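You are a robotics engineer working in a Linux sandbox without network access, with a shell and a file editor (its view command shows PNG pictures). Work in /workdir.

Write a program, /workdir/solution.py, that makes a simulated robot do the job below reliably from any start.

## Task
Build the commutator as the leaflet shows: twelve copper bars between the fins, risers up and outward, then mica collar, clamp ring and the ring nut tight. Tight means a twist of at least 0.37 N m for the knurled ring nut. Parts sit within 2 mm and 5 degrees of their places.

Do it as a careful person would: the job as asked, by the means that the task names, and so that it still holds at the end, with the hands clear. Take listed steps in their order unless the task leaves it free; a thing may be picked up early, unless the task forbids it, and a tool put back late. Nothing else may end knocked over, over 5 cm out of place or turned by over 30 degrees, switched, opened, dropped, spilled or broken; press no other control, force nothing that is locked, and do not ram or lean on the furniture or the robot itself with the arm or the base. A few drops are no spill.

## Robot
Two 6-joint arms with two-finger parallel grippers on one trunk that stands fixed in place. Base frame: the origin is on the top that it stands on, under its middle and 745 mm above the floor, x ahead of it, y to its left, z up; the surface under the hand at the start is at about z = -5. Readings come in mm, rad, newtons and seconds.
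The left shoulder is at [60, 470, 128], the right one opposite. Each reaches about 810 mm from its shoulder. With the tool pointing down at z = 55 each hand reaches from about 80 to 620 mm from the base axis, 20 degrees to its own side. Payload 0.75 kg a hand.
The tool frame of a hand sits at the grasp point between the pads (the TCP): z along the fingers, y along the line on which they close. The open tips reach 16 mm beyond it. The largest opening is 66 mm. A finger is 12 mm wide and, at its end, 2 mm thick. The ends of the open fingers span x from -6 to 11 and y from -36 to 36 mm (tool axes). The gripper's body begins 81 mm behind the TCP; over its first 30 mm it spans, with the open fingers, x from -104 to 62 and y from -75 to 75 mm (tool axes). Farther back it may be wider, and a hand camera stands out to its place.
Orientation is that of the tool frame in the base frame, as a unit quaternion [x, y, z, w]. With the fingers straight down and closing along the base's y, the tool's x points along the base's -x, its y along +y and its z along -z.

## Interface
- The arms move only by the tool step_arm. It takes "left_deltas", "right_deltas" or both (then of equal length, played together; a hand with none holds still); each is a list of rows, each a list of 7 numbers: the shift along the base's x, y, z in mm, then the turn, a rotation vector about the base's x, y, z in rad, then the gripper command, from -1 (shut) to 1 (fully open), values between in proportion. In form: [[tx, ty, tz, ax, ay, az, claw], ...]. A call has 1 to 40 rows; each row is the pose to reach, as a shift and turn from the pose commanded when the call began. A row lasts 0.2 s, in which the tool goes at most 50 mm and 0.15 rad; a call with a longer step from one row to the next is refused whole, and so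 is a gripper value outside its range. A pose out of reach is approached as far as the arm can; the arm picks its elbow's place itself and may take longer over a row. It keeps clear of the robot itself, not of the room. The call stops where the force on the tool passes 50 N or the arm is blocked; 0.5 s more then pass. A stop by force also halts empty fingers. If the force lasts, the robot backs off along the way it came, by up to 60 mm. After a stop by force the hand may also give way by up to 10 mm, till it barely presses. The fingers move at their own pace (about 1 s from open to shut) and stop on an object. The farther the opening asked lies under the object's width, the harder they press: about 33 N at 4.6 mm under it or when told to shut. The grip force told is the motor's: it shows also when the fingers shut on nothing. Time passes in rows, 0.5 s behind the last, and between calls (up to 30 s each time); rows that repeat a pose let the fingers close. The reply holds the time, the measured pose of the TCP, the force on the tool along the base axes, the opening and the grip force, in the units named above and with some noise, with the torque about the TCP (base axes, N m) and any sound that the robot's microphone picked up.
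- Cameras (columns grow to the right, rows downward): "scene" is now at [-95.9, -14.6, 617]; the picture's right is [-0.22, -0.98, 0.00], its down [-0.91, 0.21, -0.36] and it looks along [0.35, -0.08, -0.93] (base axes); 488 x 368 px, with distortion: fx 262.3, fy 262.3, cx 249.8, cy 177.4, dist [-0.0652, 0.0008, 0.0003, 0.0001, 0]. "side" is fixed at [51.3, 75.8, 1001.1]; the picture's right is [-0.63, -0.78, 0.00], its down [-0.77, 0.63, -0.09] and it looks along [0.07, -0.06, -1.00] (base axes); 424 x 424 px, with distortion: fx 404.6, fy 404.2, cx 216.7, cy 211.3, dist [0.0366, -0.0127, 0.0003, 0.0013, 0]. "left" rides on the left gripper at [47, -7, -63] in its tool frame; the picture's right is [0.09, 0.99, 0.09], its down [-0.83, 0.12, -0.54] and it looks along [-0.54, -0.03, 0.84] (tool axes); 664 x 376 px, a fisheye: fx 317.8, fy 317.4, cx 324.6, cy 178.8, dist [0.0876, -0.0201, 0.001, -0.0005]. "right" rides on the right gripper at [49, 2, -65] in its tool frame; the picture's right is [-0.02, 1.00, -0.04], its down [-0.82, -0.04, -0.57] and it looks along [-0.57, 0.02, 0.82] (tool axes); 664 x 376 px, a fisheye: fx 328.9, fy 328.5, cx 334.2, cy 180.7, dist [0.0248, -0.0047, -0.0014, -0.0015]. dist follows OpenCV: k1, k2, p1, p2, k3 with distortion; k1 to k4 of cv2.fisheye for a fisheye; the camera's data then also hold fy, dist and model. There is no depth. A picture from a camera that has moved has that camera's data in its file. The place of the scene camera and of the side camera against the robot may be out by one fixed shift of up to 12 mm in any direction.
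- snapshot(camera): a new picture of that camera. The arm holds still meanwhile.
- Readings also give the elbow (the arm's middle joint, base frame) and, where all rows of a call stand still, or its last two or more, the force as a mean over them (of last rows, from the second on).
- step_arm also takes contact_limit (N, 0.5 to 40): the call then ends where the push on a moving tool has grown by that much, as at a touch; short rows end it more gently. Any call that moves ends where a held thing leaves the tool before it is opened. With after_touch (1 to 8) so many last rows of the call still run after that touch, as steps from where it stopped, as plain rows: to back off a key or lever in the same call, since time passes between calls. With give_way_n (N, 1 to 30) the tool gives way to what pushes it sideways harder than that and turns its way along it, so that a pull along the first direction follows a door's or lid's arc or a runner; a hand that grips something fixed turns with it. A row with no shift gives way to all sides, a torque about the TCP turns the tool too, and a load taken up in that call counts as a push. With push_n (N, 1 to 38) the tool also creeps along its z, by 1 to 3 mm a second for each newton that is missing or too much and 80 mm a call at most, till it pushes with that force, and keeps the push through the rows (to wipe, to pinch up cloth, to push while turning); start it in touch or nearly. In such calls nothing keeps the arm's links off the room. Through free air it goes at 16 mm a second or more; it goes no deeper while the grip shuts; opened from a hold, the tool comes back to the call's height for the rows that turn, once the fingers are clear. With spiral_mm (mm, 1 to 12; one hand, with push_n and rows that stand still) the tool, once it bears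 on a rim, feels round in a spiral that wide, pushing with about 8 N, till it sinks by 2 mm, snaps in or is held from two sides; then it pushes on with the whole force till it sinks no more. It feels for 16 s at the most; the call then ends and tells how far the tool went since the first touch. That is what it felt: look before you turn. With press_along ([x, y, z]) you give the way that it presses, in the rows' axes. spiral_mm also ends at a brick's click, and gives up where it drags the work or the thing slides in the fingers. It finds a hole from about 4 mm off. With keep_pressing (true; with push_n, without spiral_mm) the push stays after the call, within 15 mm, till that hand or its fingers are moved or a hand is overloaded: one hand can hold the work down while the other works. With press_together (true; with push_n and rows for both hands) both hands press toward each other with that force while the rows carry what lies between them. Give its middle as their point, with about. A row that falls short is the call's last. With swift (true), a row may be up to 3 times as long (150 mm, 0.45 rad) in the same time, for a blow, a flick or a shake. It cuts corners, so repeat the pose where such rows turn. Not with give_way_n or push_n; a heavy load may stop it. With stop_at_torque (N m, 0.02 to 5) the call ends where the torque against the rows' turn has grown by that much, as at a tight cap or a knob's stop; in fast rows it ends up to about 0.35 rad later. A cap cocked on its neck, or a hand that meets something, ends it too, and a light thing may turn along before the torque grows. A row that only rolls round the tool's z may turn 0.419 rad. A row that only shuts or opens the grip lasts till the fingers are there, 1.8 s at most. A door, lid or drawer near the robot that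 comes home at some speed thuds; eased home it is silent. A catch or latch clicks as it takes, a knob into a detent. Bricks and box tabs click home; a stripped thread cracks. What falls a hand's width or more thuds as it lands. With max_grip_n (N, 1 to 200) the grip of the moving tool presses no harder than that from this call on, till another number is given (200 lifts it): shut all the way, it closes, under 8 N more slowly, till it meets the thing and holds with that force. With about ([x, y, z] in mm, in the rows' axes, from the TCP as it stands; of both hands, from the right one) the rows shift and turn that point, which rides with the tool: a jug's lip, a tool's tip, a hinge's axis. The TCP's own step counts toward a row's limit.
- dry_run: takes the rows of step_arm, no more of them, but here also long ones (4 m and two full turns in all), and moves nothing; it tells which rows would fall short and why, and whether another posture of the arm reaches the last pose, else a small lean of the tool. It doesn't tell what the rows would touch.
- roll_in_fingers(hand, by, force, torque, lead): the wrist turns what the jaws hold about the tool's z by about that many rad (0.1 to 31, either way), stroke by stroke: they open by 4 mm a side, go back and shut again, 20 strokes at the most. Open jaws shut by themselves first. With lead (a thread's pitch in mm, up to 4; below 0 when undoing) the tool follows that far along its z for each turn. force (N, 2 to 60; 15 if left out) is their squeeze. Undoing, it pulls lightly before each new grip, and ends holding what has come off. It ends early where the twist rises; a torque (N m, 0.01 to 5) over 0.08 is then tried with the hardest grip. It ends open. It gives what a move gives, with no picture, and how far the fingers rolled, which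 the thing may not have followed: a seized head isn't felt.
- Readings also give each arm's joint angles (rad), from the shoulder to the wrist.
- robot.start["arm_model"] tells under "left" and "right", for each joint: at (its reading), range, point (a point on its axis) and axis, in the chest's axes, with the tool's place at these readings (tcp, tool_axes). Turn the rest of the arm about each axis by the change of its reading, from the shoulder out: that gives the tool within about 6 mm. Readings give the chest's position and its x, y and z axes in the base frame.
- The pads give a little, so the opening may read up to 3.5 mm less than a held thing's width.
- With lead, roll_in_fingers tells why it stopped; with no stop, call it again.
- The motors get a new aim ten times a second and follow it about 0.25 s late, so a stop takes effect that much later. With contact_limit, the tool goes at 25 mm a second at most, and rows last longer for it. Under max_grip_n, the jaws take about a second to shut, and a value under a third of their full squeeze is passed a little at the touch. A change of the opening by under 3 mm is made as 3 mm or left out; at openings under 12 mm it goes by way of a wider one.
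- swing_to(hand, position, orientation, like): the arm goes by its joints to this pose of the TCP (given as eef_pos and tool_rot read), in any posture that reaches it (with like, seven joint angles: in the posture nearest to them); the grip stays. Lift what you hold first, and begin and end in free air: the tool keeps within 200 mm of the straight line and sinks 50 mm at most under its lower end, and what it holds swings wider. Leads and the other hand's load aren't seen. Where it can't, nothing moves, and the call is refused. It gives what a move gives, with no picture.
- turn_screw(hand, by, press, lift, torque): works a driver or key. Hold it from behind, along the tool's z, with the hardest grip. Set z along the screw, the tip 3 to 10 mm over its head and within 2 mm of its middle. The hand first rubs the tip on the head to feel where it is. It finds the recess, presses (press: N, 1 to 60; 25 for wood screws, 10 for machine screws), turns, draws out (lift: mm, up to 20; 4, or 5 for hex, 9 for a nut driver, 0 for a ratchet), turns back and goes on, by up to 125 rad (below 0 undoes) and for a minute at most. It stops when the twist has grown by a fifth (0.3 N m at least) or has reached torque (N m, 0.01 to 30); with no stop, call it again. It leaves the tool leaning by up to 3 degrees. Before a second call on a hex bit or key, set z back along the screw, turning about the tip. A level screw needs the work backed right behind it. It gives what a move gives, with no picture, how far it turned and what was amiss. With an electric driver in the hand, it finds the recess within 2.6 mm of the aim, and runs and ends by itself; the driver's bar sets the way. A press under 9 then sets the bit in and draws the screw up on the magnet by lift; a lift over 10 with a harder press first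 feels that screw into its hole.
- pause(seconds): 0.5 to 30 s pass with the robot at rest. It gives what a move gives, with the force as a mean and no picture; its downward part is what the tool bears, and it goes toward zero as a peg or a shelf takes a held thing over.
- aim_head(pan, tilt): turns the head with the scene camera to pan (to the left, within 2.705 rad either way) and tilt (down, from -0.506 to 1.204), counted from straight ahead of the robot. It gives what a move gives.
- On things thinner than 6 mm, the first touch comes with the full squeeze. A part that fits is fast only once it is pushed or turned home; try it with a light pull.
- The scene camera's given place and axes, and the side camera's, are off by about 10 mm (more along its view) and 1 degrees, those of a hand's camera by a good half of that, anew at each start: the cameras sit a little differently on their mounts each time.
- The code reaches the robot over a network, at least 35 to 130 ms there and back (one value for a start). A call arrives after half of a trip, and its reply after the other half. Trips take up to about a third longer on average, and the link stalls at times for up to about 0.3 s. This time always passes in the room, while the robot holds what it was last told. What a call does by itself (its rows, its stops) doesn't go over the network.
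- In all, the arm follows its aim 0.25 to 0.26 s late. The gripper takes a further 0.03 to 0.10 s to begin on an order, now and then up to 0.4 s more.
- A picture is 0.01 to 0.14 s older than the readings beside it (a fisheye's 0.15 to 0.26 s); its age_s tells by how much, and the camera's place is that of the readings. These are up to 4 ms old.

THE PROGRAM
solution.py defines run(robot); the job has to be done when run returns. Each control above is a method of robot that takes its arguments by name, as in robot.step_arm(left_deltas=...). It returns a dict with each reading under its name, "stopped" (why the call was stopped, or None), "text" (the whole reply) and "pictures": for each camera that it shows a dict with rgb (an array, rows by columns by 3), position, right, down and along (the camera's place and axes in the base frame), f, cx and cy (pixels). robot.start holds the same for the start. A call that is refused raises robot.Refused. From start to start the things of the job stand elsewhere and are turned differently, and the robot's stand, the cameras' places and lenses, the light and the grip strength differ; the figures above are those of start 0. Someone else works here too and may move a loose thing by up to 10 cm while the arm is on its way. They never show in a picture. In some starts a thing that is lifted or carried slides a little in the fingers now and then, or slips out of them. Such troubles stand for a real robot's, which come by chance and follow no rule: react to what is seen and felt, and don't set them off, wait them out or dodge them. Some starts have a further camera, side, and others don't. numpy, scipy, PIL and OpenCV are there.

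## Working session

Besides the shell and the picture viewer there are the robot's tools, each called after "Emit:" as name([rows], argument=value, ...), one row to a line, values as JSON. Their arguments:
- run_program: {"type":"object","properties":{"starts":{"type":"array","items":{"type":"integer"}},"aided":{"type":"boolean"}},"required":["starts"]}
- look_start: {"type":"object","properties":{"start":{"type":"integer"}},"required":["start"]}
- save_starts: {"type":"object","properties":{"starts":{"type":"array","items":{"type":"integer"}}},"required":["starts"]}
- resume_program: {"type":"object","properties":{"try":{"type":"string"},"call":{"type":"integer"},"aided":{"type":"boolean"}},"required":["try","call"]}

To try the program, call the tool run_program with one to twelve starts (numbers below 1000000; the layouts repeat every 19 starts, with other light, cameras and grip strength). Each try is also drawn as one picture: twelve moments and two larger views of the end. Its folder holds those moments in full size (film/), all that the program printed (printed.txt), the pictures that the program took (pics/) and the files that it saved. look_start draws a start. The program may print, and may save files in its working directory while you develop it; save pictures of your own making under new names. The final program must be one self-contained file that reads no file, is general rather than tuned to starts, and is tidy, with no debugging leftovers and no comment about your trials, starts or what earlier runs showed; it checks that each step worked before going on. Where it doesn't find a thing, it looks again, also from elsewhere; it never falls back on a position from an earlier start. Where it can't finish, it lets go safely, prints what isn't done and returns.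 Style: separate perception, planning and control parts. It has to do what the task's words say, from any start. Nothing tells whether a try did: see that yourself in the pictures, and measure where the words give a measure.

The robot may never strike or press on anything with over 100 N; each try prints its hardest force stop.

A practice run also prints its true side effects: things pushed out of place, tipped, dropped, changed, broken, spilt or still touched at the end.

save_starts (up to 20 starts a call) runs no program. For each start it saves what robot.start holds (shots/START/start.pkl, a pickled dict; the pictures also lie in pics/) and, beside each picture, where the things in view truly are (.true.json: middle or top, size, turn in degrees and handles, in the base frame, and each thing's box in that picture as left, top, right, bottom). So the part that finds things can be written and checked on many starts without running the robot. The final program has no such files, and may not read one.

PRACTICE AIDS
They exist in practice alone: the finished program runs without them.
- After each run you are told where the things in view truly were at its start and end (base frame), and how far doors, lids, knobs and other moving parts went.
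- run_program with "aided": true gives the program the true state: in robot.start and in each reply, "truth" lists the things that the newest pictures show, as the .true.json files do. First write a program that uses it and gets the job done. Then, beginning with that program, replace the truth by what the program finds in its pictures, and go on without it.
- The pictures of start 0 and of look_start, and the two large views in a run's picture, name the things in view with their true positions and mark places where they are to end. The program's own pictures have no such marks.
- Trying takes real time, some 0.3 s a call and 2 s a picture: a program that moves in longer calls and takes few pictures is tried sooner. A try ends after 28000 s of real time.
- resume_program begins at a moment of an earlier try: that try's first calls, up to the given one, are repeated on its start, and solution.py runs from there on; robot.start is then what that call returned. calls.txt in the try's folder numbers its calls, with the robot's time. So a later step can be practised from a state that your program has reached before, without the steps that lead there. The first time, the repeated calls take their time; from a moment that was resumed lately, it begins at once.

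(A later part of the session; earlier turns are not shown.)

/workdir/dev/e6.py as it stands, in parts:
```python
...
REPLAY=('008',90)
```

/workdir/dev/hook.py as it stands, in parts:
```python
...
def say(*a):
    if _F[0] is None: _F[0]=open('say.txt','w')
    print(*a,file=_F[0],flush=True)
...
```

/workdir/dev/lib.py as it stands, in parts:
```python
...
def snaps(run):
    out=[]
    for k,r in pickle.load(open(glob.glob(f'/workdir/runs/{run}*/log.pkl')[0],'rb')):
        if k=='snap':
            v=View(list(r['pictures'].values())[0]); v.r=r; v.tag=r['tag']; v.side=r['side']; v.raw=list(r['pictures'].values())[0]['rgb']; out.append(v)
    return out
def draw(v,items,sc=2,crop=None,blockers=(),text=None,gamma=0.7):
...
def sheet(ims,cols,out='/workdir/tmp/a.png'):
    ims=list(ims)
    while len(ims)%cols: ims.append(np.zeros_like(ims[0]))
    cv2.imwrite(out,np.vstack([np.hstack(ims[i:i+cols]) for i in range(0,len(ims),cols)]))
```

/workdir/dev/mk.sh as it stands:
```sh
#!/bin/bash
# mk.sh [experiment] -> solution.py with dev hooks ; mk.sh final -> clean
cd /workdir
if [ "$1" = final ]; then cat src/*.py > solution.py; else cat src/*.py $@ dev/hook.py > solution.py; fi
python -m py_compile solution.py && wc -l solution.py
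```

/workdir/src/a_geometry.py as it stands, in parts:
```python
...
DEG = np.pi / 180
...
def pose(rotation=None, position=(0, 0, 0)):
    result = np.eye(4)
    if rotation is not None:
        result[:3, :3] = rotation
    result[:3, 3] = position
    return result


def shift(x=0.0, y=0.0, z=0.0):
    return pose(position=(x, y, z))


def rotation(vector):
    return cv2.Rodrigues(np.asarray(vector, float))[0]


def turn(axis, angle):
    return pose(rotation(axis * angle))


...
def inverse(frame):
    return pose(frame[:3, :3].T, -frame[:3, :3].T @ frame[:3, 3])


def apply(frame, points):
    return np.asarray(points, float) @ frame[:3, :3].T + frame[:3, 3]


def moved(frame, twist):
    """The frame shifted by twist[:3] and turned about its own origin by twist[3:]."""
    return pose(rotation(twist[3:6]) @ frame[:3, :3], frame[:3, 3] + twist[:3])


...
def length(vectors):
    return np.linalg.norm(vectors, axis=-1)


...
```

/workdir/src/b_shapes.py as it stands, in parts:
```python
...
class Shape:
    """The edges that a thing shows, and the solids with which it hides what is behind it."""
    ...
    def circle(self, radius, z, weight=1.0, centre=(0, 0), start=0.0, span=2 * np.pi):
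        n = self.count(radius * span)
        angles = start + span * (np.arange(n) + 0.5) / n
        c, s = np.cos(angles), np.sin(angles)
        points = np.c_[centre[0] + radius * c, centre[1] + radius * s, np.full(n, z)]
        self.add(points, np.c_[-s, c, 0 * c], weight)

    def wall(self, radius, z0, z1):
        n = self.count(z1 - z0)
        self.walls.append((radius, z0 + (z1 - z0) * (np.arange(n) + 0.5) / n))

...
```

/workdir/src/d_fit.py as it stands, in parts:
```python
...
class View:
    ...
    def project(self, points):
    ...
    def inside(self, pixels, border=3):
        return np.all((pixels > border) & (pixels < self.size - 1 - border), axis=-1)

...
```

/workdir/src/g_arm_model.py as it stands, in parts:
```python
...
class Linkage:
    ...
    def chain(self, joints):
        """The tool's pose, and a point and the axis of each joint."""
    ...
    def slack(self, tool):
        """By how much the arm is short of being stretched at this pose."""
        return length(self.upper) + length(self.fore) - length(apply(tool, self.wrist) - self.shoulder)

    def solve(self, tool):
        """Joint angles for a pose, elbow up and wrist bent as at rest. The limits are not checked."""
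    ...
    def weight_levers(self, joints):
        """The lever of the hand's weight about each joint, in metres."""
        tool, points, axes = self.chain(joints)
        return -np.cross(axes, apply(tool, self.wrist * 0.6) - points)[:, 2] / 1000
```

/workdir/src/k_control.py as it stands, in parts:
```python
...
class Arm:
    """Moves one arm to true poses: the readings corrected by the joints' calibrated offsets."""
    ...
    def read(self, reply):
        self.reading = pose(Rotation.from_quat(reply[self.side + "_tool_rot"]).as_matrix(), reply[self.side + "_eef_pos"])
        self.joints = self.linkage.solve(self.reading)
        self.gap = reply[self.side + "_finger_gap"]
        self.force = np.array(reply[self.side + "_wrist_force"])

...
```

Emit:
resume_program(try="008_start6", call=90, aided=true)

```text
start 6: the program ran to its end; ended at 488 s after 131 calls; force stops 0; side effects: none; picture: runs/009_start6/film.png
truly, at the start (base frame, mm): copper bar middle [164.0, 176.0, 23.0], turned 2.0 degrees; copper bar middle [165.0, 130.0, 23.0], turned 12.0 degrees; copper bar middle [166.0, 86.0, 23.0], turned 2.0 degrees; copper bar middle [233.0, 177.0, 23.0], turned -8.0 degrees; copper bar middle [234.0, 133.0, 23.0], turned 2.0 degrees; copper bar middle [236.0, 88.0, 23.0], turned 2.0 degrees; copper bar middle [201.0, -204.0, 23.0], turned -22.0 degrees; copper bar middle [176.0, -241.0, 23.0], turned -34.0 degrees; copper bar middle [151.0, -278.0, 23.0], turned -34.0 degrees; copper bar middle [258.0, -243.0, 23.0], turned -34.0 degrees; copper bar middle [233.0, -280.0, 23.0], turned -34.0 degrees; copper bar middle [209.0, -317.0, 23.0], turned -34.0 degrees; mica collar middle [351.0, 177.0, 2.0], turned -103.0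 degrees; steel clamp ring middle [378.0, -147.0, 4.0], turned -79.0 degrees; knurled ring nut middle [344.0, -287.0, -1.0], turned -64.0 degrees; leaflet middle [562.0, -106.0, 127.0], turned -100.0 degrees
truly, at the end (base frame, mm): copper bar middle [164.0, 176.0, 23.0], turned 2.0 degrees; copper bar middle [165.0, 130.0, 23.0], turned 12.0 degrees; copper bar middle [166.0, 86.0, 23.0], turned 2.0 degrees; copper bar middle [233.0, 177.0, 23.0], turned -8.0 degrees; copper bar middle [234.0, 133.0, 23.0], turned 2.0 degrees; copper bar middle [236.0, 88.0, 23.0], turned 2.0 degrees; copper bar middle [201.0, -204.0, 23.0], turned -22.0 degrees; copper bar middle [176.0, -241.0, 23.0], turned -34.0 degrees; copper bar middle [151.0, -278.0, 23.0], turned -34.0 degrees; copper bar middle [258.0, -243.0, 23.0], turned -34.0 degrees; copper bar middle [233.0, -280.0, 23.0], turned -34.0 degrees; copper bar middle [209.0, -317.0, 23.0], turned -34.0 degrees; mica collar middle [268.0, -44.0, 60.0], turned -102.0 degrees; steel clamp ring middle [268.0, -44.0, 64.0], turned -79.0 degrees; knurled ring nut middle [268.0, -44.0, 82.0], turned 123.0 degrees; pocket block middle [200.0, -258.0, 1.0], turned -124.0 degrees
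cpu 5
```

```bash
cd /workdir && grep -c MISMATCH runs/009*/say.txt; sed -n '/^#90 /,$p' runs/009*/say.txt | cut -c1-220
```

```text
0
#90 find held score 0.70 sight 164 [268.  -45.9  85.9  -0.4   0.1  60.2] vs exp [-0.1  0.   0.1 -0.   0.1  0. ]
seen rel [ 0.9 -1.1 -4.6 -0.1  0.3  0.2]
   #91 r move [267.2 -45.4  97.3] left [-0.3  0.  -2.  -0.1  0.3 -0.1] F [1.4 1.3 2. ] gap 45.8 Tz 0.1 T
rel [  0.2  -0.4 -10.   -0.2   0.2   0.1]
   #92 r move [267.2 -45.4  93.3] left [-0.2 -0.5 -4.9 -0.3  0.4 -0.2] F [ 0.8  2.5 10. ] gap 45.8 Tz -0.05 T
rel [  0.7  -0.  -11.2  -0.5   0.2   0.2]
   #93 r move [267.4 -44.9  98.1] left [-0.1  0.1 -0.1  0.  -0.   0. ] F [ 1.4  6.1 -1.4] gap 45.8 Tz -0.07 T
   #96 r move [266.7 -46.1  99.5] left [-2.4  1.1 -2.4 -0.5  0.6  0.4] F [ 5.  10.3  1.4] gap 58.7 Tz -0.14 
#97 find nut score 0.75 sight 176 [265.5 -47.2  79.7   0.5  -0.1   0. ] vs exp [-1.2 -1.1  0.2  0.1  0.5  0. ]
seen rel [ -1.5   0.5 -10.8   0.1  -0.5 -60. ]
   #98 r move [265.5 -47.2  99.7] left [ 0.8  1.   1.7  0.6 -0.2 -0.2] F [-3.7 -9.4 -2.4] gap 58.7 Tz 0.11 
   #99 r move [265.5 -47.2  99.7] left [-0.1  0.6  0.3  0.2 -0.1 -0.2] F [ 2.9  6.7 -1.4] gap 58.7 Tz 0.02 
gap 46.2 9.4
tq 0.12 [ 4.6 11.4 -0.2] 46.2 lag [ 0.9 -0.1 17.4  1.6 -0.7 -1. ] rel [  0.2  -0.4 -10.8  -0.5  -0.2  -3.8]
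tq 0.15 [ 2.6  7.3 -0.1] 46.2 lag [ 1.4  0.7 18.2  1.9 -0.7 -0.9] rel [  -0.8   -0.5  -11.6   -0.3    0.  -152.9]
   #107 r move [266.7 -46.1  99. ] left [-0.7 -0.6 -3.8 -0.5  0.2  0.1] F [-0.6 -0.8  0.1] gap 59.4 Tz -0.1 
#108 find nut score 0.76 sight 151 [265.6 -47.2  78.2   0.1  -0.3  -0. ] vs exp [-1.1 -1.1 -0.7  0.3  0.1 -0. ]
seen rel [ -1.5   0.4 -12.3  -0.2  -0.2 -60. ]
   #109 r move [265.6 -47.2  98.3] left [-1.3 -0.2  0.1 -0.2  0.2 -0.3] F [2.6 2.3 2.5] gap 59.4 Tz 0.13 
   #110 r move [265.6 -47.2  98.3] left [ 0.2  0.2 -0.7  0.1 -0.  -0.3] F [-3.2 -8.3 -1.9] gap 59.4 Tz 0.08 
gap 46.2 9.7
tq 0.09 [-2.8 -6.8 -0.1] 46.2 lag [-3.1  3.5 11.6  1.4 -0.3 -0.5] rel [  1.5  -0.3 -12.1  -0.2   0.2  -3.9]
tq 0.19 [3.5 4.2 5.1] 46.2 lag [-2.1  6.8 12.1  2.2 -0.9 -0. ] rel [  -2.2   -1.1  -12.5    0.8    0.1 -153.4]
   #118 r move [266.7 -46.1  98. ] left [-0.7 -0.2 -0.1  0.1 -0.1  0.2] F [ 1.7  2.1 -1.7] gap 59.2 Tz -0.13 
#119 find nut score 0.78 sight 146 [265.7 -46.9  77.6   0.1  -0.5   0. ] vs exp [-0.9 -0.8 -0.4  0.5  0.1 -0. ]
seen rel [ -1.1   0.4 -12.9  -0.4  -0.4 -60. ]
   #120 r move [265.7 -46.9  97.7] left [-1.3 -0.4 -1.6  0.1 -0.  -0. ] F [ 6.  11.  -0.6] gap 59.2 Tz 0.09 
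   #121 r move [265.7 -46.9  97.7] left [ 0.6 -0.3 -0.4 -0.   0.  -0. ] F [ 5.8 10.9 -0.3] gap 59.2 Tz 0.1 
gap 46.1 9.6
tq 0.14 [ 7.3 13.9 -1.1] 46.1 lag [-4.7  0.6 16.3  1.3 -0.3 -0.7] rel [  1.1  -0.4 -13.5  -0.9   0.2  -3.7]
tq 0.17 [5.4 9.  0.4] 46.1 lag [-4.1  3.  16.9  1.9 -0.4 -0.3] rel [  -1.5   -1.2  -14.1   -0.4    0.4 -153.1]
   #129 r move [266.7 -46.1  96.5] left [ 1.4 -0.2 -2.1 -0.4  0.2 -0.3] F [0.6 1.  0. ] gap 59.0 Tz -0.11 
#130 find nut score 0.76 sight 126 [265.6 -47.1  76.1   0.1  -0.3   0. ] vs exp [-1.1 -1.  -0.3  0.3  0.1  0. ]
seen rel [ -1.4   0.4 -14.4  -0.3  -0.2 -60. ]
   #131 r move [265.6 -47.1  96.2] left [0.9 0.5 0.7 0.2 0.1 0.2] F [-0.2  1.4  2.6] gap 59.0 Tz 0.1 
gap 45.8 9.5
tq 0.12 [ 4.7 10.1  5.4] 45.8 lag [-1.7 -3.5  5.1 -0.1  0.4 -0.7] rel [  1.9  -0.3 -16.   -0.8   0.2  -4.3]
tq 0.15 [4.9 8.2 6.6] 45.6 lag [-0.4 -0.   5.9  0.4 -0.2 -0.3] rel [  -2.1   -0.9  -16.8   -0.    -0.  -153.7]
   #139 r move [266.7 -46.1  93.8] left [-1.5  0.5 -3.2 -0.4  0.3 -0.2] F [0.3 0.5 0.6] gap 58.6 Tz -0.08 
#140 find nut score 0.75 sight 127 [265.5 -46.9  75.    0.3  -0.5   0. ] vs exp [-1.2 -0.7  1.2  0.5  0.3  0. ]
seen rel [ -1.2   0.6 -15.5  -0.3  -0.5 -60. ]
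   #141 r move [265.5 -46.9  95. ] left [0.9 1.  1.7 0.1 0.1 0.3] F [2.5 1.4 3. ] gap 58.6 Tz 0.1 
   #142 r move [265.5 -46.9  95. ] left [-0.6 -0.5 -1.8 -0.2 -0.2  0.5] F [-4.2 -7.8 -1.6] gap 58.6 Tz -0.15 
gap 45.0 9.8
tq 0.21 [-2.  -4.6 -0.5] 45.0 lag [ 4.1  5.1 10.2  1.8 -1.  -1. ] rel [ -2.    0.2 -14.6   0.4  -0.4  -3.5]
tq 0.15 [-1.5 -3.7 -0.1] 44.8 lag [ 2.8  2.9 11.   1.4 -0.8 -0.7] rel [   0.7    0.   -15.5   -0.    -0.4 -152.8]
   #150 r move [266.7 -46.1  95.1] left [-1.7 -1.3 -0.2 -0.4  0.3 -0.2] F [2.8 3.9 0.1] gap 58.9 Tz -0.05 
#151 find nut score 0.78 sight 127 [265.7 -47.1  73.9   0.1  -0.6   0. ] vs exp [-0.9 -1.  -1.2  0.6  0.1  0. ]
seen rel [ -1.3   0.3 -16.6  -0.5  -0.4 -60. ]
   #152 r move [265.7 -47.1  93.9] left [-0.4 -1.1 -1.2 -0.3 -0.   0.1] F [ 5.4 10.5 -0.3] gap 58.9 Tz 0.1 
   #153 r move [265.7 -47.1  93.9] left [ 0.5  0.4  1.6  0.  -0.2 -0. ] F [4.8 9.9 0.3] gap 58.9 Tz -0.11 
gap 44.8 9.7
tq 0.12 [ 3.3  6.4 -1.1] 44.8 lag [-3.  -0.8 15.2  0.9 -0.1 -0.6] rel [  1.4  -0.2 -18.6  -0.8   0.2  -3.4]
tq 0.17 [ 4.8  8.1 -0.2] 44.8 lag [-2.1  2.2 16.   1.9 -0.5 -0.6] rel [  -2.    -1.1  -19.3    0.2    0.4 -152.3]
   #161 r move [266.7 -46.1  91.2] left [ 0.1  0.8 -2.6 -0.1  0.1  0.2] F [-2.6 -5.5 -1.3] gap 58.9 Tz -0.12 
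#162 find nut score 0.76 sight 127 [265.6 -47.1  72.6   0.1  -0.4   0. ] vs exp [-1.1 -0.9  1.4  0.4  0.1  0. ]
seen rel [ -1.4   0.5 -17.9  -0.3  -0.3 -60. ]
   #163 r move [265.6 -47.1  92.7] left [-0.1  0.6  0.9  0.1 -0.  -0.1] F [2.1 4.1 1.6] gap 58.9 Tz 0.16 
gap 45.1 9.8
tq 0.13 [2.8 3.4 0. ] 45.0 lag [-3.7  0.6  9.8  0.7  0.2 -0.6] rel [  1.   -0.3 -19.3  -0.7   0.2  -3.7]
   #166 step_arm ['stopped in row 8 (right hand): the torque grew by the amount asked; the commanded pose is now the measured one']
stop 0.8628759827193466 -0.53 [0. 0. 0. 0. 0. 0.]
   #167 r move [265.  -47.1  90.7] left [ 0.   0.2 -0.1 -0.1 -0.  -0.2] F [-0.2  0.9 -5.8] gap 45.1 Tz -0.45 T
   #171 r move [266.7 -46.1  90.8] left [ -4.8  -4.  -13.7   1.4  -0.2  -0.7] F [4.3 7.7 0.4] gap 59.2 Tz -0.12 
#172 find nut score 0.77 sight 126 [265.5 -47.2  71.5   0.3  -1.5   0. ] vs exp [-1.2 -1.1  0.8  1.5  0.3  0. ]
seen rel [ -1.6   0.5 -19.   -1.2  -1.  -60. ]
   #173 r move [265.5 -47.2  91.6] left [ -2.3  -4.2 -15.1   0.7  -0.5  -0.1] F [ 6.7 11.1  0.1] gap 59.2 Tz 0.1 
   #174 r move [265.5 -47.2  91.6] left [ -1.7  -4.  -16.4   0.2  -0.3  -0.1] F [ 5.4 10.  -0.5] gap 59.2 Tz 0.11 
gap 0.0 26.1
tq 0.13 -142.43 -1.1
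tq 0.09 -141.42 -1.1
tq 0.1 -140.4 -1.1
tq 0.06 -139.45 -1.1
tq 0.14 -138.58 -1.2
tq 0.11 -137.65 -1.3
tq 0.11 -136.82 -1.4
tq 0.07 -135.37 -1.1
tq 0.1 -134.76 -1.5
tq 0.08 -133.61 -1.2
tq 0.13 -132.75 -1.3
tq 0.1 -131.76 -1.3
tq 0.16 -130.91 -1.4
tq 0.1 -129.75 -1.3
tq 0.14 -128.82 -1.3
tq 0.08 -127.67 -1.2
tq 0.11 -126.82 -1.4
tq 0.12 -125.91 -1.4
tq 0.1 -124.71 -1.3
tq 0.11 -124.13 -1.6
tq 0.11 -122.75 -1.3
tq 0.06 -121.84 -1.3
tq 0.1 -121.04 -1.5
tq 0.11 -119.95 -1.4
tq 0.1 -118.68 -1.1
tq 0.1 -118.11 -1.6
tq 0.09 -116.9 -1.3
tq 0.14 -116.21 -1.6
tq 0.09 -114.95 -1.4
tq 0.14 -113.95 -1.3
tq 0.09 -113.18 -1.5
tq 0.13 -111.78 -1.2
tq 0.1 -111.32 -1.7
tq 0.13 -110.15 -1.5
tq 0.11 -109.24 -1.5
tq 0.12 -108.12 -1.4
tq 0.11 -107.01 -1.3
tq 0.12 -106.08 -1.4
tq 0.12 -105.24 -1.5
tq 0.12 -104.25 -1.5
   #216 r move [263.5 -42.  108.6] left [  2.2  -2.3 -13.7  -0.3  -1.5   0.1] F [-3.2 -6.7 -3.2] gap 0.0 Tz -0.14 T
   #219 r move [266.7 -46.1 155.5] left [ -1.1  -3.5 -15.3  -3.9  -0.1  -0.1] F [-2.9 -6.8 -1.2] gap 57.1 Tz 0.11 
#220 find seated score 0.66 sight 139 [266.2 -47.4  73.2  -1.5  -2.2  60. ] vs exp [-1.3 -0.2  0.2 -0.2 -2.6 -0. ]
   #221 r move [ 250. -360.  200.] left [ 0.6 -4.1 -4.9 -1.8  1.8  0.8] F [4.3 3.  3.4] gap 57.1 Tz 0.12 
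```

```bash
cd /workdir
cat > dev/lag.py <<'E'
exec(open('/workdir/dev/lib.py').read())
import sys
def data(run,side):
    st,LOG=pickle.load(open(glob.glob(f'/workdir/runs/{run}*/log.pkl')[0],'rb'))
    class Rb: start=st
    a=Arm(Rb,side); D=[]; load=0
    for i,(k,kw,r,n) in enumerate(LOG):
        if k=='roll_in_fingers' or (k=='step_arm' and r['stopped']): break
        if k=='step_arm' and side+'_deltas' in kw:
            q0=a.joints; a.read(r); rows=np.array(kw[side+'_deltas'])
            if i+1<len(LOG) and LOG[i+1][0]=='move':
                m=LOG[i+1][1]
                c=m['cmd']; c0=pose(rotation(-rows[-1,3:6])@c[:3,:3],c[:3,3]-rows[-1,:3])
                Q=np.array([a.linkage.solve(moved(c0,x)) for x in rows])
                load=0 if rows[-1,6]>-.99 else {18:1.15,31:.35,32:.35,49:2.9,46:1.25}.get(round(a.gap),0)
                if not m['touch']: D.append(dict(n=n,q=a.joints,q0=q0,qc=Q[-1],Q=Q,load=load,F=a.force,M=np.array(r[side+'_torque']),slack=a.linkage.slack(a.reading)))
    return a,D
if __name__=='__main__':
  for run,side in (('008','left'),('007','left'),('008','right')):
    a,D=data(run,side)
    for d in D:
        T,P,A=a.linkage.chain(d['q']); tau=np.cross(A,T[:3,3]-P)@d['F']/1000+A@d['M']
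        print(d['n'],len(d['Q']),'slack %3d'%d['slack'],'lev',a.linkage.weight_levers(d['q'])[1:3].round(2),d['load'],'dq',np.degrees(d['q']-d['q0']).round(1),'exc',np.degrees(d['qc']-d['q']).round(2),'tau',tau.round(2))
E
python dev/lag.py | cut -c1-200
```

```text
1 16 slack 258 lev [0.22 0.3 ] 0 dq [-29.9 -40.   60.3  -0.1 -21.9 -29.9] exc [-0.19 -0.57 -0.36  0.1   0.15  0.03] tau [ 0.24 -0.17 -1.93  0.25 -1.03  0.05]
4 1 slack  32 lev [0.53 0.3 ] 0 dq [0. 0. 0. 0. 0. 0.] exc [ 0.33 -0.84 -0.5  -0.19 -0.15 -0.44] tau [-0.55  1.76  3.69 -0.19  2.71  0.11]
7 9 slack  91 lev [0.51 0.31] 0 dq [ 0.  -1.6  3.9  1.  -5.1 16.4] exc [-0.08 -1.99 -0.05  0.01 -0.5   0.4 ] tau [-0.19  0.29 -2.16 -0.13 -1.72 -0.12]
11 19 slack   0 lev [0.57 0.28] 0 dq [  0.1  12.2 -23.2  -4.5  15.8 -44.3] exc [ 0.29  0.94 -3.97 -0.25  1.83 -0.92] tau [-0.36  0.25  0.52 -0.07  0.72  0.03]
15 6 slack 253 lev [0.22 0.3 ] 0 dq [-2.2 -1.3  0.4  0.3  0.5  3. ] exc [-0.64 -0.83 -0.09  0.18  0.16 -0.07] tau [ 0.42 -0.17 -1.86  0.13 -0.91 -0.16]
28 20 slack 167 lev [0.42 0.27] 0 dq [ 14.   43.6 -21.4   0.1 -22.7 -44.9] exc [ 0.04 -0.42 -0.03  0.14 -0.02 -0.28] tau [-0.31 -1.06 -1.03 -0.07 -0.12 -0.  ]
30 7 slack 174 lev [0.42 0.25] 0 dq [ 0.4  3.1  2.   0.2 -4.3  0.5] exc [ 0.31 -0.52  0.27 -0.02 -0.5   0.04] tau [-0.   -1.46 -1.15 -0.07 -0.07 -0.08]
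31 3 slack 175 lev [0.42 0.25] 0 dq [ 0.2  0.   0.2 -0.2 -0.3  0.2] exc [ 0.4  -1.71  0.21 -0.04 -0.44 -0.02] tau [-0.51 -0.06 -1.67 -0.16 -1.05  0.02]
33 5 slack 179 lev [0.42 0.25] 0 dq [ 0.1  1.8  1.   0.1 -3.  -0.4] exc [ 0.29 -0.58  0.19  0.11 -0.33 -0.38] tau [-0.37 -1.15 -0.57 -0.14  0.16  0.05]
35 9 slack 139 lev [0.41 0.29] 0.35 dq [ -0.   -9.8 -11.2   0.   21.1   0.2] exc [-0.04 -1.57 -1.08  0.02  0.01 -0.03] tau [-0.19  2.12  1.3  -0.16 -0.2  -0.1 ]
36 13 slack  73 lev [0.49 0.3 ] 0.35 dq [ 23.9  14.1 -22.5   0.1   7.9  23.7] exc [ 0.19 -0.51 -0.86 -0.11 -0.06  0.23] tau [-0.08  0.98  3.42 -0.12  2.44 -0.07]
38 6 slack   8 lev [0.56 0.29] 0.35 dq [ -1.6  21.7 -37.9  -0.1  16.7  -1.4] exc [-0.28 -0.68 -0.84  0.09 -0.   -0.27] tau [0.3  2.19 3.45 0.12 3.04 0.08]
39 6 slack  15 lev [0.56 0.3 ] 0.35 dq [ 0.2 -1.1  7.3  0.  -5.6  0.4] exc [ 0.33 -2.15 -0.54  0.13  0.17  0.4 ] tau [-0.96 -1.59 -4.17 -0.42 -3.94 -0.1 ]
40 3 slack  14 lev [0.56 0.3 ] 0.35 dq [ 0.   0.1 -1.2  0.1  1.   0. ] exc [ 0.09 -2.4  -0.48  0.07 -0.27 -0.05] tau [ 0.2   2.3   1.25  0.02 -0.05 -0.05]
47 15 slack   1 lev [0.56 0.28] 0 dq [  0.    6.3 -29.   -0.   22.8  -0. ] exc [ 0.08 -1.07 -0.03 -0.01 -0.34  0.12] tau [-0.06  0.41  1.46 -0.02  2.09  0.03]
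50 2 slack 258 lev [0.22 0.3 ] 0 dq [ 0. -0.  0.  0.  0.  0.] exc [-0.25 -0.86 -0.09  0.02  0.    0.22] tau [ 0.44 -0.07 -1.89  0.21 -1.25 -0.11]
1 16 slack 258 lev [0.22 0.3 ] 0 dq [-29.9 -40.1  60.4   0.  -21.9 -29.7] exc [-0.19 -0.48 -0.42  0.    0.19 -0.2 ] tau [ 0.27 -0.16 -1.98  0.26 -0.96  0.04]
4 1 slack  32 lev [0.53 0.3 ] 0 dq [0. 0. 0. 0. 0. 0.] exc [ 0.31 -0.88 -0.51 -0.1  -0.1  -0.35] tau [0.34 1.41 3.37 0.17 2.62 0.11]
7 6 slack  83 lev [0.51 0.3 ] 0 dq [-0.5 -0.6  1.8  1.5 -1.7  4.7] exc [-0.35 -1.99 -0.19  0.25 -0.09  0.21] tau [-0.59  0.35 -3.01  0.02 -2.53 -0.12]
10 8 slack   0 lev [0.57 0.28] 0 dq [ -0.1   9.8 -19.3   0.5  11.1  13. ] exc [-0.09  0.26 -2.76  0.14  1.08  0.65] tau [ 0.82 -0.26  0.58  0.27  1.33 -0.08]
14 15 slack  57 lev [0.53 0.31] 0 dq [ -0.1  -2.3   4.   -0.3  -3.5 -34.5] exc [-0.15 -1.37 -0.49  0.21 -0.23 -0.55] tau [ 0.37  1.35  2.8  -0.07  1.79  0.04]
17 14 slack   2 lev [0.58 0.29] 0 dq [  3.   10.9 -19.5  -8.4  11.4 -25.3] exc [ 0.36 -1.36 -0.51 -0.33  0.12 -0.48] tau [ 0.21 -0.79 -1.53  0.06 -1.8   0.09]
21 15 slack 257 lev [0.22 0.3 ] 0 dq [-13.5  -7.9   3.8   1.7   5.1  25.7] exc [ 0.04 -0.65 -0.41 -0.    0.05  0.64] tau [ 0.18  0.19 -1.14 -0.   -1.02 -0.13]
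136 5 slack 252 lev [0.31 0.26] 0 dq [ -0.    4.2   6.4   0.  -10.7   0. ] exc [-0.08 -0.09 -0.08  0.14 -0.22 -0.18] tau [-0.19 -1.21 -1.22 -0.21 -0.   -0.06]
138 6 slack 259 lev [0.32 0.25] 0 dq [-0.3  3.3  1.7  0.1 -5.  -0.8] exc [-0.16 -0.37 -0.2   0.12  0.28 -0.57] tau [ 0.14 -1.04 -1.12  0.12 -0.1   0.08]
139 3 slack 258 lev [0.32 0.25] 0 dq [-0.2 -0.2 -0.2  0.3  0.7 -1. ] exc [-0.14 -1.43 -0.78 -0.06  0.05  0.1 ] tau [ 0.15  1.44  0.71  0.21 -0.37  0.08]
141 5 slack 264 lev [0.32 0.24] 0 dq [ 0.1  1.5  1.3 -0.2 -2.9  0.9] exc [ 0.48 -0.08 -0.28 -0.27  0.07  0.58] tau [-0.2  -0.57 -0.46 -0.14  0.14 -0.08]
145 7 slack 253 lev [0.32 0.26] 1.15 dq [-0.1 -2.6 -2.6  0.2  5.1 -0.7] exc [-0.17 -1.38 -0.67  0.13 -0.08 -0.1 ] tau [ 0.39  1.39  0.68  0.29 -0.38  0.08]
146 6 slack 214 lev [0.32 0.29] 1.15 dq [-0.1 -6.2 -9.3 -0.  15.3  0.4] exc [-0.04 -1.1  -1.08  0.11  0.19  0.09] tau [ 0.05  1.59  1.26 -0.03 -0.26 -0.01]
148 16 slack  38 lev [0.53 0.3 ] 1.15 dq [ -7.1  44.2 -58.7   0.6  14.4  43.3] exc [-0.11 -1.94  0.23 -0.11 -0.4  -0.25] tau [ 0.31 -0.01 -2.07  0.1  -2.    0.09]
150 5 slack  44 lev [0.53 0.3 ] 1.15 dq [-0.2 -0.1  3.2  0.1 -3.3  0.4] exc [-0.3  -0.5  -0.25  0.21  0.14  0.29] tau [ 0.12 -0.7  -0.55 -0.07 -0.09 -0.09]
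151 8 slack  51 lev [0.53 0.3 ] 1.15 dq [-0.6  0.6  3.4  1.3 -3.7 -0.9] exc [-0.3  -0.93  0.38  0.02 -0.61 -0.09] tau [ 0.68 -1.28 -0.65  0.23  0.15  0.1 ]
158 6 slack  46 lev [0.53 0.3 ] 0 dq [-0.  -0.3 -2.7  0.1  3.4  0.1] exc [ 0.04 -2.38 -0.41 -0.13 -0.34  0.34] tau [ 0.35  1.68 -0.01  0.15 -0.9  -0.05]
159 5 slack  35 lev [0.53 0.3 ] 0 dq [-0.5 -1.  -5.9 -0.1  7.  -0.9] exc [-0.22 -2.66 -0.09 -0.34 -0.51 -0.46] tau [ 0.38  1.88  0.84  0.26 -0.3   0.12]
163 1 slack 258 lev [0.22 0.3 ] 0 dq [-0. -0.  0. -0. -0. -0.] exc [-0.34 -0.91 -0.02 -0.03  0.12  0.09] tau [ 0.35 -0.19 -2.13  0.13 -1.22 -0.09]
2 14 slack 257 lev [0.22 0.3 ] 0 dq [-21.1 -40.3  52.1  -0.1 -13.4 -20.9] exc [-0.44 -0.67 -0.13  0.04 -0.01 -0.33] tau [ 0.36 -0.16 -1.93  0.38 -1.18  0.11]
16 17 slack 104 lev [0.45 0.29] 0 dq [ 33.5  47.  -41.3   0.1  -4.9 -26.3] exc [ 0.28 -0.36 -1.03 -0.16  0.04 -0.11] tau [0.08 0.94 3.39 0.07 2.08 0.11]
19 10 slack  39 lev [0.52 0.28] 0 dq [-0.4  4.8 -7.1  2.5  4.6 18.9] exc [-0.27 -1.07 -0.04  0.25 -0.29  0.29] tau [ 0.37  0.63  1.93 -0.05  1.62 -0.05]
23 19 slack 143 lev [0.44 0.31] 0 dq [  1.   -4.4   7.3  -5.6  -8.5 -43.8] exc [ 0.21 -1.7  -0.07  0.06  0.09 -0.38] tau [-0.25  0.25 -2.21 -0.05 -1.71  0.13]
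27 4 slack 254 lev [0.22 0.3 ] 0 dq [-0.8 -0.1  0.   0.1  0.2  0.3] exc [-0.21 -0.31 -0.74  0.07  0.23  0.48] tau [ 0.39  0.17  0.96  0.27  0.32 -0.08]
51 20 slack 129 lev [0.46 0.28] 0 dq [ 15.6  50.3 -32.7  -0.2 -17.8 -44.2] exc [ 0.06 -0.43 -0.19 -0.06  0.26 -0.01] tau [-0.08 -1.68 -1.44 -0.01 -0.26 -0.06]
53 8 slack 140 lev [0.45 0.27] 0 dq [-0.1  2.7  3.1  0.  -4.9 -0.2] exc [-0.04 -0.77  0.27 -0.1  -0.27 -0.17] tau [ 0.01 -1.41 -1.23  0.04 -0.26  0.01]
55 5 slack 144 lev [0.45 0.26] 0 dq [ 0.   1.2  1.3 -0.  -2.8 -0.1] exc [ 0.12 -0.6   0.27 -0.11 -0.45  0.11] tau [-0.36 -1.61 -1.33  0.06 -0.21  0.15]
57 9 slack 106 lev [0.45 0.3 ] 2.9 dq [ -0.   -7.4 -12.   -0.1  20.4   0.1] exc [ 0.09 -2.43 -0.79  0.08 -0.05  0.15] tau [ 0.23  2.7   1.83  0.11 -0.02 -0.03]
58 11 slack 148 lev [0.4  0.29] 2.9 dq [ 19.2 -10.4  13.1  -0.   -4.1  19.3] exc [ 0.43 -1.73 -0.4   0.1   0.1   0.4 ] tau [-0.17  0.72 -2.5  -0.15 -2.15 -0.1 ]
60 6 slack  85 lev [0.47 0.3 ] 2.9 dq [ -0.7  14.2 -20.6   0.2   7.3  -1. ] exc [-0.17 -0.57 -1.54  0.02  0.37 -0.05] tau [0.15 2.05 4.29 0.16 2.4  0.1 ]
61 5 slack  89 lev [0.48 0.3 ] 2.9 dq [ 0.   1.1  1.4 -0.1 -2.7  0.4] exc [ 0.15 -0.96  0.36  0.02 -0.44  0.34] tau [-0.03 -0.85 -0.89  0.03 -0.25 -0.09]
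62 3 slack  91 lev [0.48 0.3 ] 2.9 dq [-0.  -0.   0.8  0.1 -0.7 -0.4] exc [ 0.03 -2.44  0.03  0.1  -0.04  0.06] tau [-0.17  0.93 -3.03 -0.07 -2.83  0.11]
63 3 slack  91 lev [0.48 0.3 ] 2.9 dq [ 0.  -0.1 -0.   0.   0.8  0.1] exc [ 0.03 -2.54  0.08 -0.01 -0.44  0.52] tau [ 0.16  1.87 -0.76 -0.04 -1.61 -0.13]
64 3 slack  91 lev [0.48 0.3 ] 2.9 dq [-0.  -0.2  0.1  0.  -0.5  0. ] exc [-0.16 -2.41 -0.03 -0.12 -0.35  0.51] tau [ 0.35  1.12 -1.86  0.19 -1.97 -0.05]
71 15 slack  74 lev [0.47 0.3 ] 0 dq [ -0.1  -3.8 -12.    0.   15.1  -0. ] exc [ 0.28 -1.21 -0.77 -0.12 -0.14  0.42] tau [-0.24  1.84  2.75 -0.22  1.31 -0.08]
73 18 slack 255 lev [0.22 0.3 ] 0 dq [-33.4 -50.2  52.   -0.1  -2.4  26.4] exc [-0.6  -0.74 -0.1   0.27  0.28  0.25] tau [ 0.15 -0.32 -2.19  0.1  -1.22 -0.09]
74 20 slack 242 lev [0.34 0.25] 0 dq [  2.1  32.7  -3.1   0.3 -28.  -57.5] exc [-0.05 -0.21  0.04 -0.05 -0.18  0.06] tau [-0.07 -0.97 -1.29  0.02 -0.33  0.05]
76 7 slack 256 lev [0.34 0.23] 0 dq [-0.   3.4  3.3  0.1 -7.1 -0.1] exc [ 0.06 -0.4   0.15 -0.22 -0.2   0.12] tau [ 0.19 -1.14 -1.16  0.18 -0.18  0.09]
78 5 slack 259 lev [0.34 0.22] 0 dq [ 0.   2.   0.7  0.  -2.7  0.1] exc [ 0.22 -0.4   0.52 -0.29 -0.71  0.36] tau [-0.17 -2.09 -1.8   0.06 -0.25  0.12]
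80 9 slack 214 lev [0.34 0.29] 1.25 dq [ -0.5 -12.8 -11.   -0.3  23.4  -0.1] exc [-0.03 -1.58 -1.01  0.05  0.07 -0.  ] tau [ 0.1   2.05  1.7   0.07 -0.07 -0.04]
81 17 slack 154 lev [0.4  0.29] 1.25 dq [ 32.   12.  -15.9   0.1   4.   31.9] exc [ 0.34 -0.35 -1.35 -0.01  0.44  0.39] tau [ 0.24  0.8   3.13  0.07  1.77 -0.11]
83 6 slack  89 lev [0.47 0.3 ] 1.25 dq [ -1.4  13.6 -20.6   1.4   7.   -1.5] exc [-0.1  -0.85 -0.66 -0.   -0.29 -0.07] tau [ 0.03  1.75  3.88 -0.07  2.19  0.08]
84 6 slack  97 lev [0.47 0.3 ] 1.25 dq [ 0.3  0.7  3.  -0.2 -4.   0.1] exc [ 0.33 -0.9   0.44 -0.   -0.39  0.06] tau [-0.21 -1.37 -1.6   0.05 -0.53  0.06]
85 3 slack  98 lev [0.47 0.3 ] 1.25 dq [-0.1 -0.   0.3  0.2  0.2 -0.2] exc [-0.16 -2.38  0.29 -0.01 -0.6  -0.01] tau [-0.13  1.25 -0.94 -0.06 -1.42  0.1 ]
86 3 slack  98 lev [0.47 0.3 ] 1.25 dq [ 0.  -0.1 -0.1 -0.  -0.5  0. ] exc [ 0.4  -2.32 -0.66 -0.18 -0.22  0.52] tau [-0.1   2.75  1.46 -0.16 -0.11 -0.1 ]
87 3 slack  99 lev [0.47 0.3 ] 1.25 dq [ 0.2  0.1  0.5 -0.2  0.   0.1] exc [ 0.14 -1.25 -0.14  0.03  0.07  0.45] tau [-0.04  0.32 -0.2   0.03 -0.37 -0.06]
```

```bash
cd /workdir && ls runs/008*/film | head -20; cat > tmp/t.py <<'E'
exec(open('/workdir/dev/lib.py').read())
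for s in range(19):
    T={}
    for cam in ('scene','side','left','right'):
        try: th=json.load(open(f'shots/{s}/pics/000_{cam}.true.json'))['things']
        except Exception: continue
        for t in th: T[(t['name'],tuple(t['centre']))]=t
    T=list(T.values()); L=[t for t in T if t['name']=='leaflet'][0]
    F=inverse(shift(*L['centre'])@turn(Z,L['yaw']*DEG))
    out=[]
    for t in T:
        if t['name'] in('mica collar','steel clamp ring','knurled ring nut'):
            p=apply(F,t['centre']); d=np.maximum(np.abs(p[:2])-np.array(L['size'][:2])/2,0)
            out.append(f"{t['name'][:4]} {t['centre'][:2]} d{length(d):.0f}")
    b=min([t for t in T if t['name']=='copper bar'],key=lambda t:length(np.array(t['centre'][:2])))
    print(s,L['centre'][:2],L['yaw'],out,'bar',b['centre'][:2],b['yaw'],sorted(set(t['name'] for t in T)-{'mica collar','steel clamp ring','knurled ring nut','copper bar','leaflet'}))
E
python tmp/t.py | sed 's/\.0//g'
```

```text
00_0s.png
01_18s.png
02_34s.png
03_55s.png
04_76s.png
05_95s.png
06_107s.png
07_134s.png
08_160s.png
09_245s.png
10_358s.png
11_474s.png
0 [515, 111] -75 ['mica [278, 192] d105', 'stee [351, -14] d88', 'knur [295, -321] d260'] bar [87, 162] 56 []
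1 [518, -31] -87 ['mica [307, 101] d101', 'stee [311, -186] d112', 'knur [402, -323] d68'] bar [136, 130] 2 []Traceback (most recent call last):
  File "/workdir/tmp/t.py", line 8, in <module>
    T=list(T.values()); L=[t for t in T if t['name']=='leaflet'][0]
                          ~~~~~~~~~~~~~~~~~~~~~~~~~~~~~~~~~~~~~~^^^
IndexError: list index out of range
```

View /workdir/runs/007_start6/film.png

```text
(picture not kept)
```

```bash
cd /workdir && sed -i "s/    T=list(T.values()); L=\[t for t in T if t\['name'\]=='leaflet'\]\[0\]/    T=list(T.values()); L=([t for t in T if t['name']=='leaflet']+[dict(centre=[999,0,0],yaw=0,size=[0,0,0])])[0]/" tmp/t.py && python tmp/t.py | sed 's/\.0//g'; cat > tmp/t2.py <<'E'
exec(open('/workdir/dev/lib.py').read())
V=snaps('005')+snaps('003')
s=Shape(4)
for z in (-8,50,100,150,200,250): s.circle(45,z)
s.wall(45,0,300)
sel=[]
for v in V:
    if not v.fisheye: continue
    n=v.inside(v.project(apply(inverse(v.given),[[0,0,z] for z in range(0,300,20)]))).sum()
    sel.append((n,v))
sel.sort(key=lambda x:-x[0])
sheet([draw(v,[(s,inverse(v.given))],1) for n,v in sel[:6]],3)
E
python tmp/t2.py
```

```text
0 [515, 111] -75 ['mica [278, 192] d105', 'stee [351, -14] d88', 'knur [295, -321] d260'] bar [87, 162] 56 []
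1 [518, -31] -87 ['mica [307, 101] d101', 'stee [311, -186] d112', 'knur [402, -323] d68'] bar [136, 130] 2 []
2 [999, 0] 0 ['mica [383, 86] d622', 'stee [326, -191] d700', 'knur [262, -315] d801'] bar [116, -166] -5 ['pocket block']
3 [506, 34] -93 ['mica [259, -259] d152', 'stee [276, -145] d118', 'knur [326, 240] d88'] bar [69, -161] 15 []
4 [999, 0] 0 ['mica [416, -224] d625', 'stee [403, 94] d603', 'knur [382, -355] d712'] bar [223, 47] 13 ['pocket block']
5 [999, 0] 0 ['mica [419, 152] d600', 'stee [391, -250] d657', 'knur [495, -300] d587'] bar [154, 97] -3 ['pocket block']
6 [562, -106] -100 ['mica [351, 177] d161', 'stee [378, -147] d76', 'knur [344, -287] d85'] bar [166, 86] 2 []
7 [999, 0] 0 ['mica [313, -197] d714', 'stee [379, 50] d622', 'knur [294, -288] d762'] bar [185, 113] -15 ['pocket block']
8 [999, 0] 0 ['mica [406, -244] d641', 'stee [328, 237] d712', 'knur [348, -181] d676'] bar [158, 157] 13 ['pocket block']
9 [510, 134] -80 ['mica [363, -240] d166', 'stee [353, -47] d86', 'knur [353, 145] d53'] bar [157, -76] 8 []
10 [999, 0] 0 ['mica [428, 177] d598', 'stee [424, -208] d611', 'knur [348, -349] d739'] bar [143, 70] -7 ['pocket block']
11 [514, 33] -88 ['mica [292, -150] d132', 'stee [262, 132] d152', 'knur [292, -263] d157'] bar [28, 113] -11 []
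12 [999, 0] 0 ['mica [335, -196] d692', 'stee [448, 29] d552', 'knur [281, -405] d824'] bar [184, 103] -47 ['pocket block']
13 [999, 0] 0 ['mica [242, 239] d794', 'stee [370, -130] d642', 'knur [217, -334] d850'] bar [24, 121] 6 ['pocket block']
14 [511, 10] -91 ['mica [317, -218] d100', 'stee [316, 196] d105', 'knur [231, -342] d237'] bar [89, 39] -6 []
15 [999, 0] 0 ['mica [316, 218] d717', 'stee [351, -91] d654', 'knur [380, -219] d657'] bar [235, -147] -14 ['pocket block']
16 [999, 0] 0 ['mica [387, 143] d628', 'stee [397, -149] d620', 'knur [421, -246] d628'] bar [189, 124] -14 ['pocket block']
17 [999, 0] 0 ['mica [447, -24] d553', 'stee [405, 162] d616', 'knur [402, -126] d610'] bar [163, 96] 10 ['pocket block']
18 [999, 0] 0 ['mica [412, 108] d597', 'stee [400, -151] d618', 'knur [390, -247] d657'] bar [178, -162] -29 ['pocket block']
```

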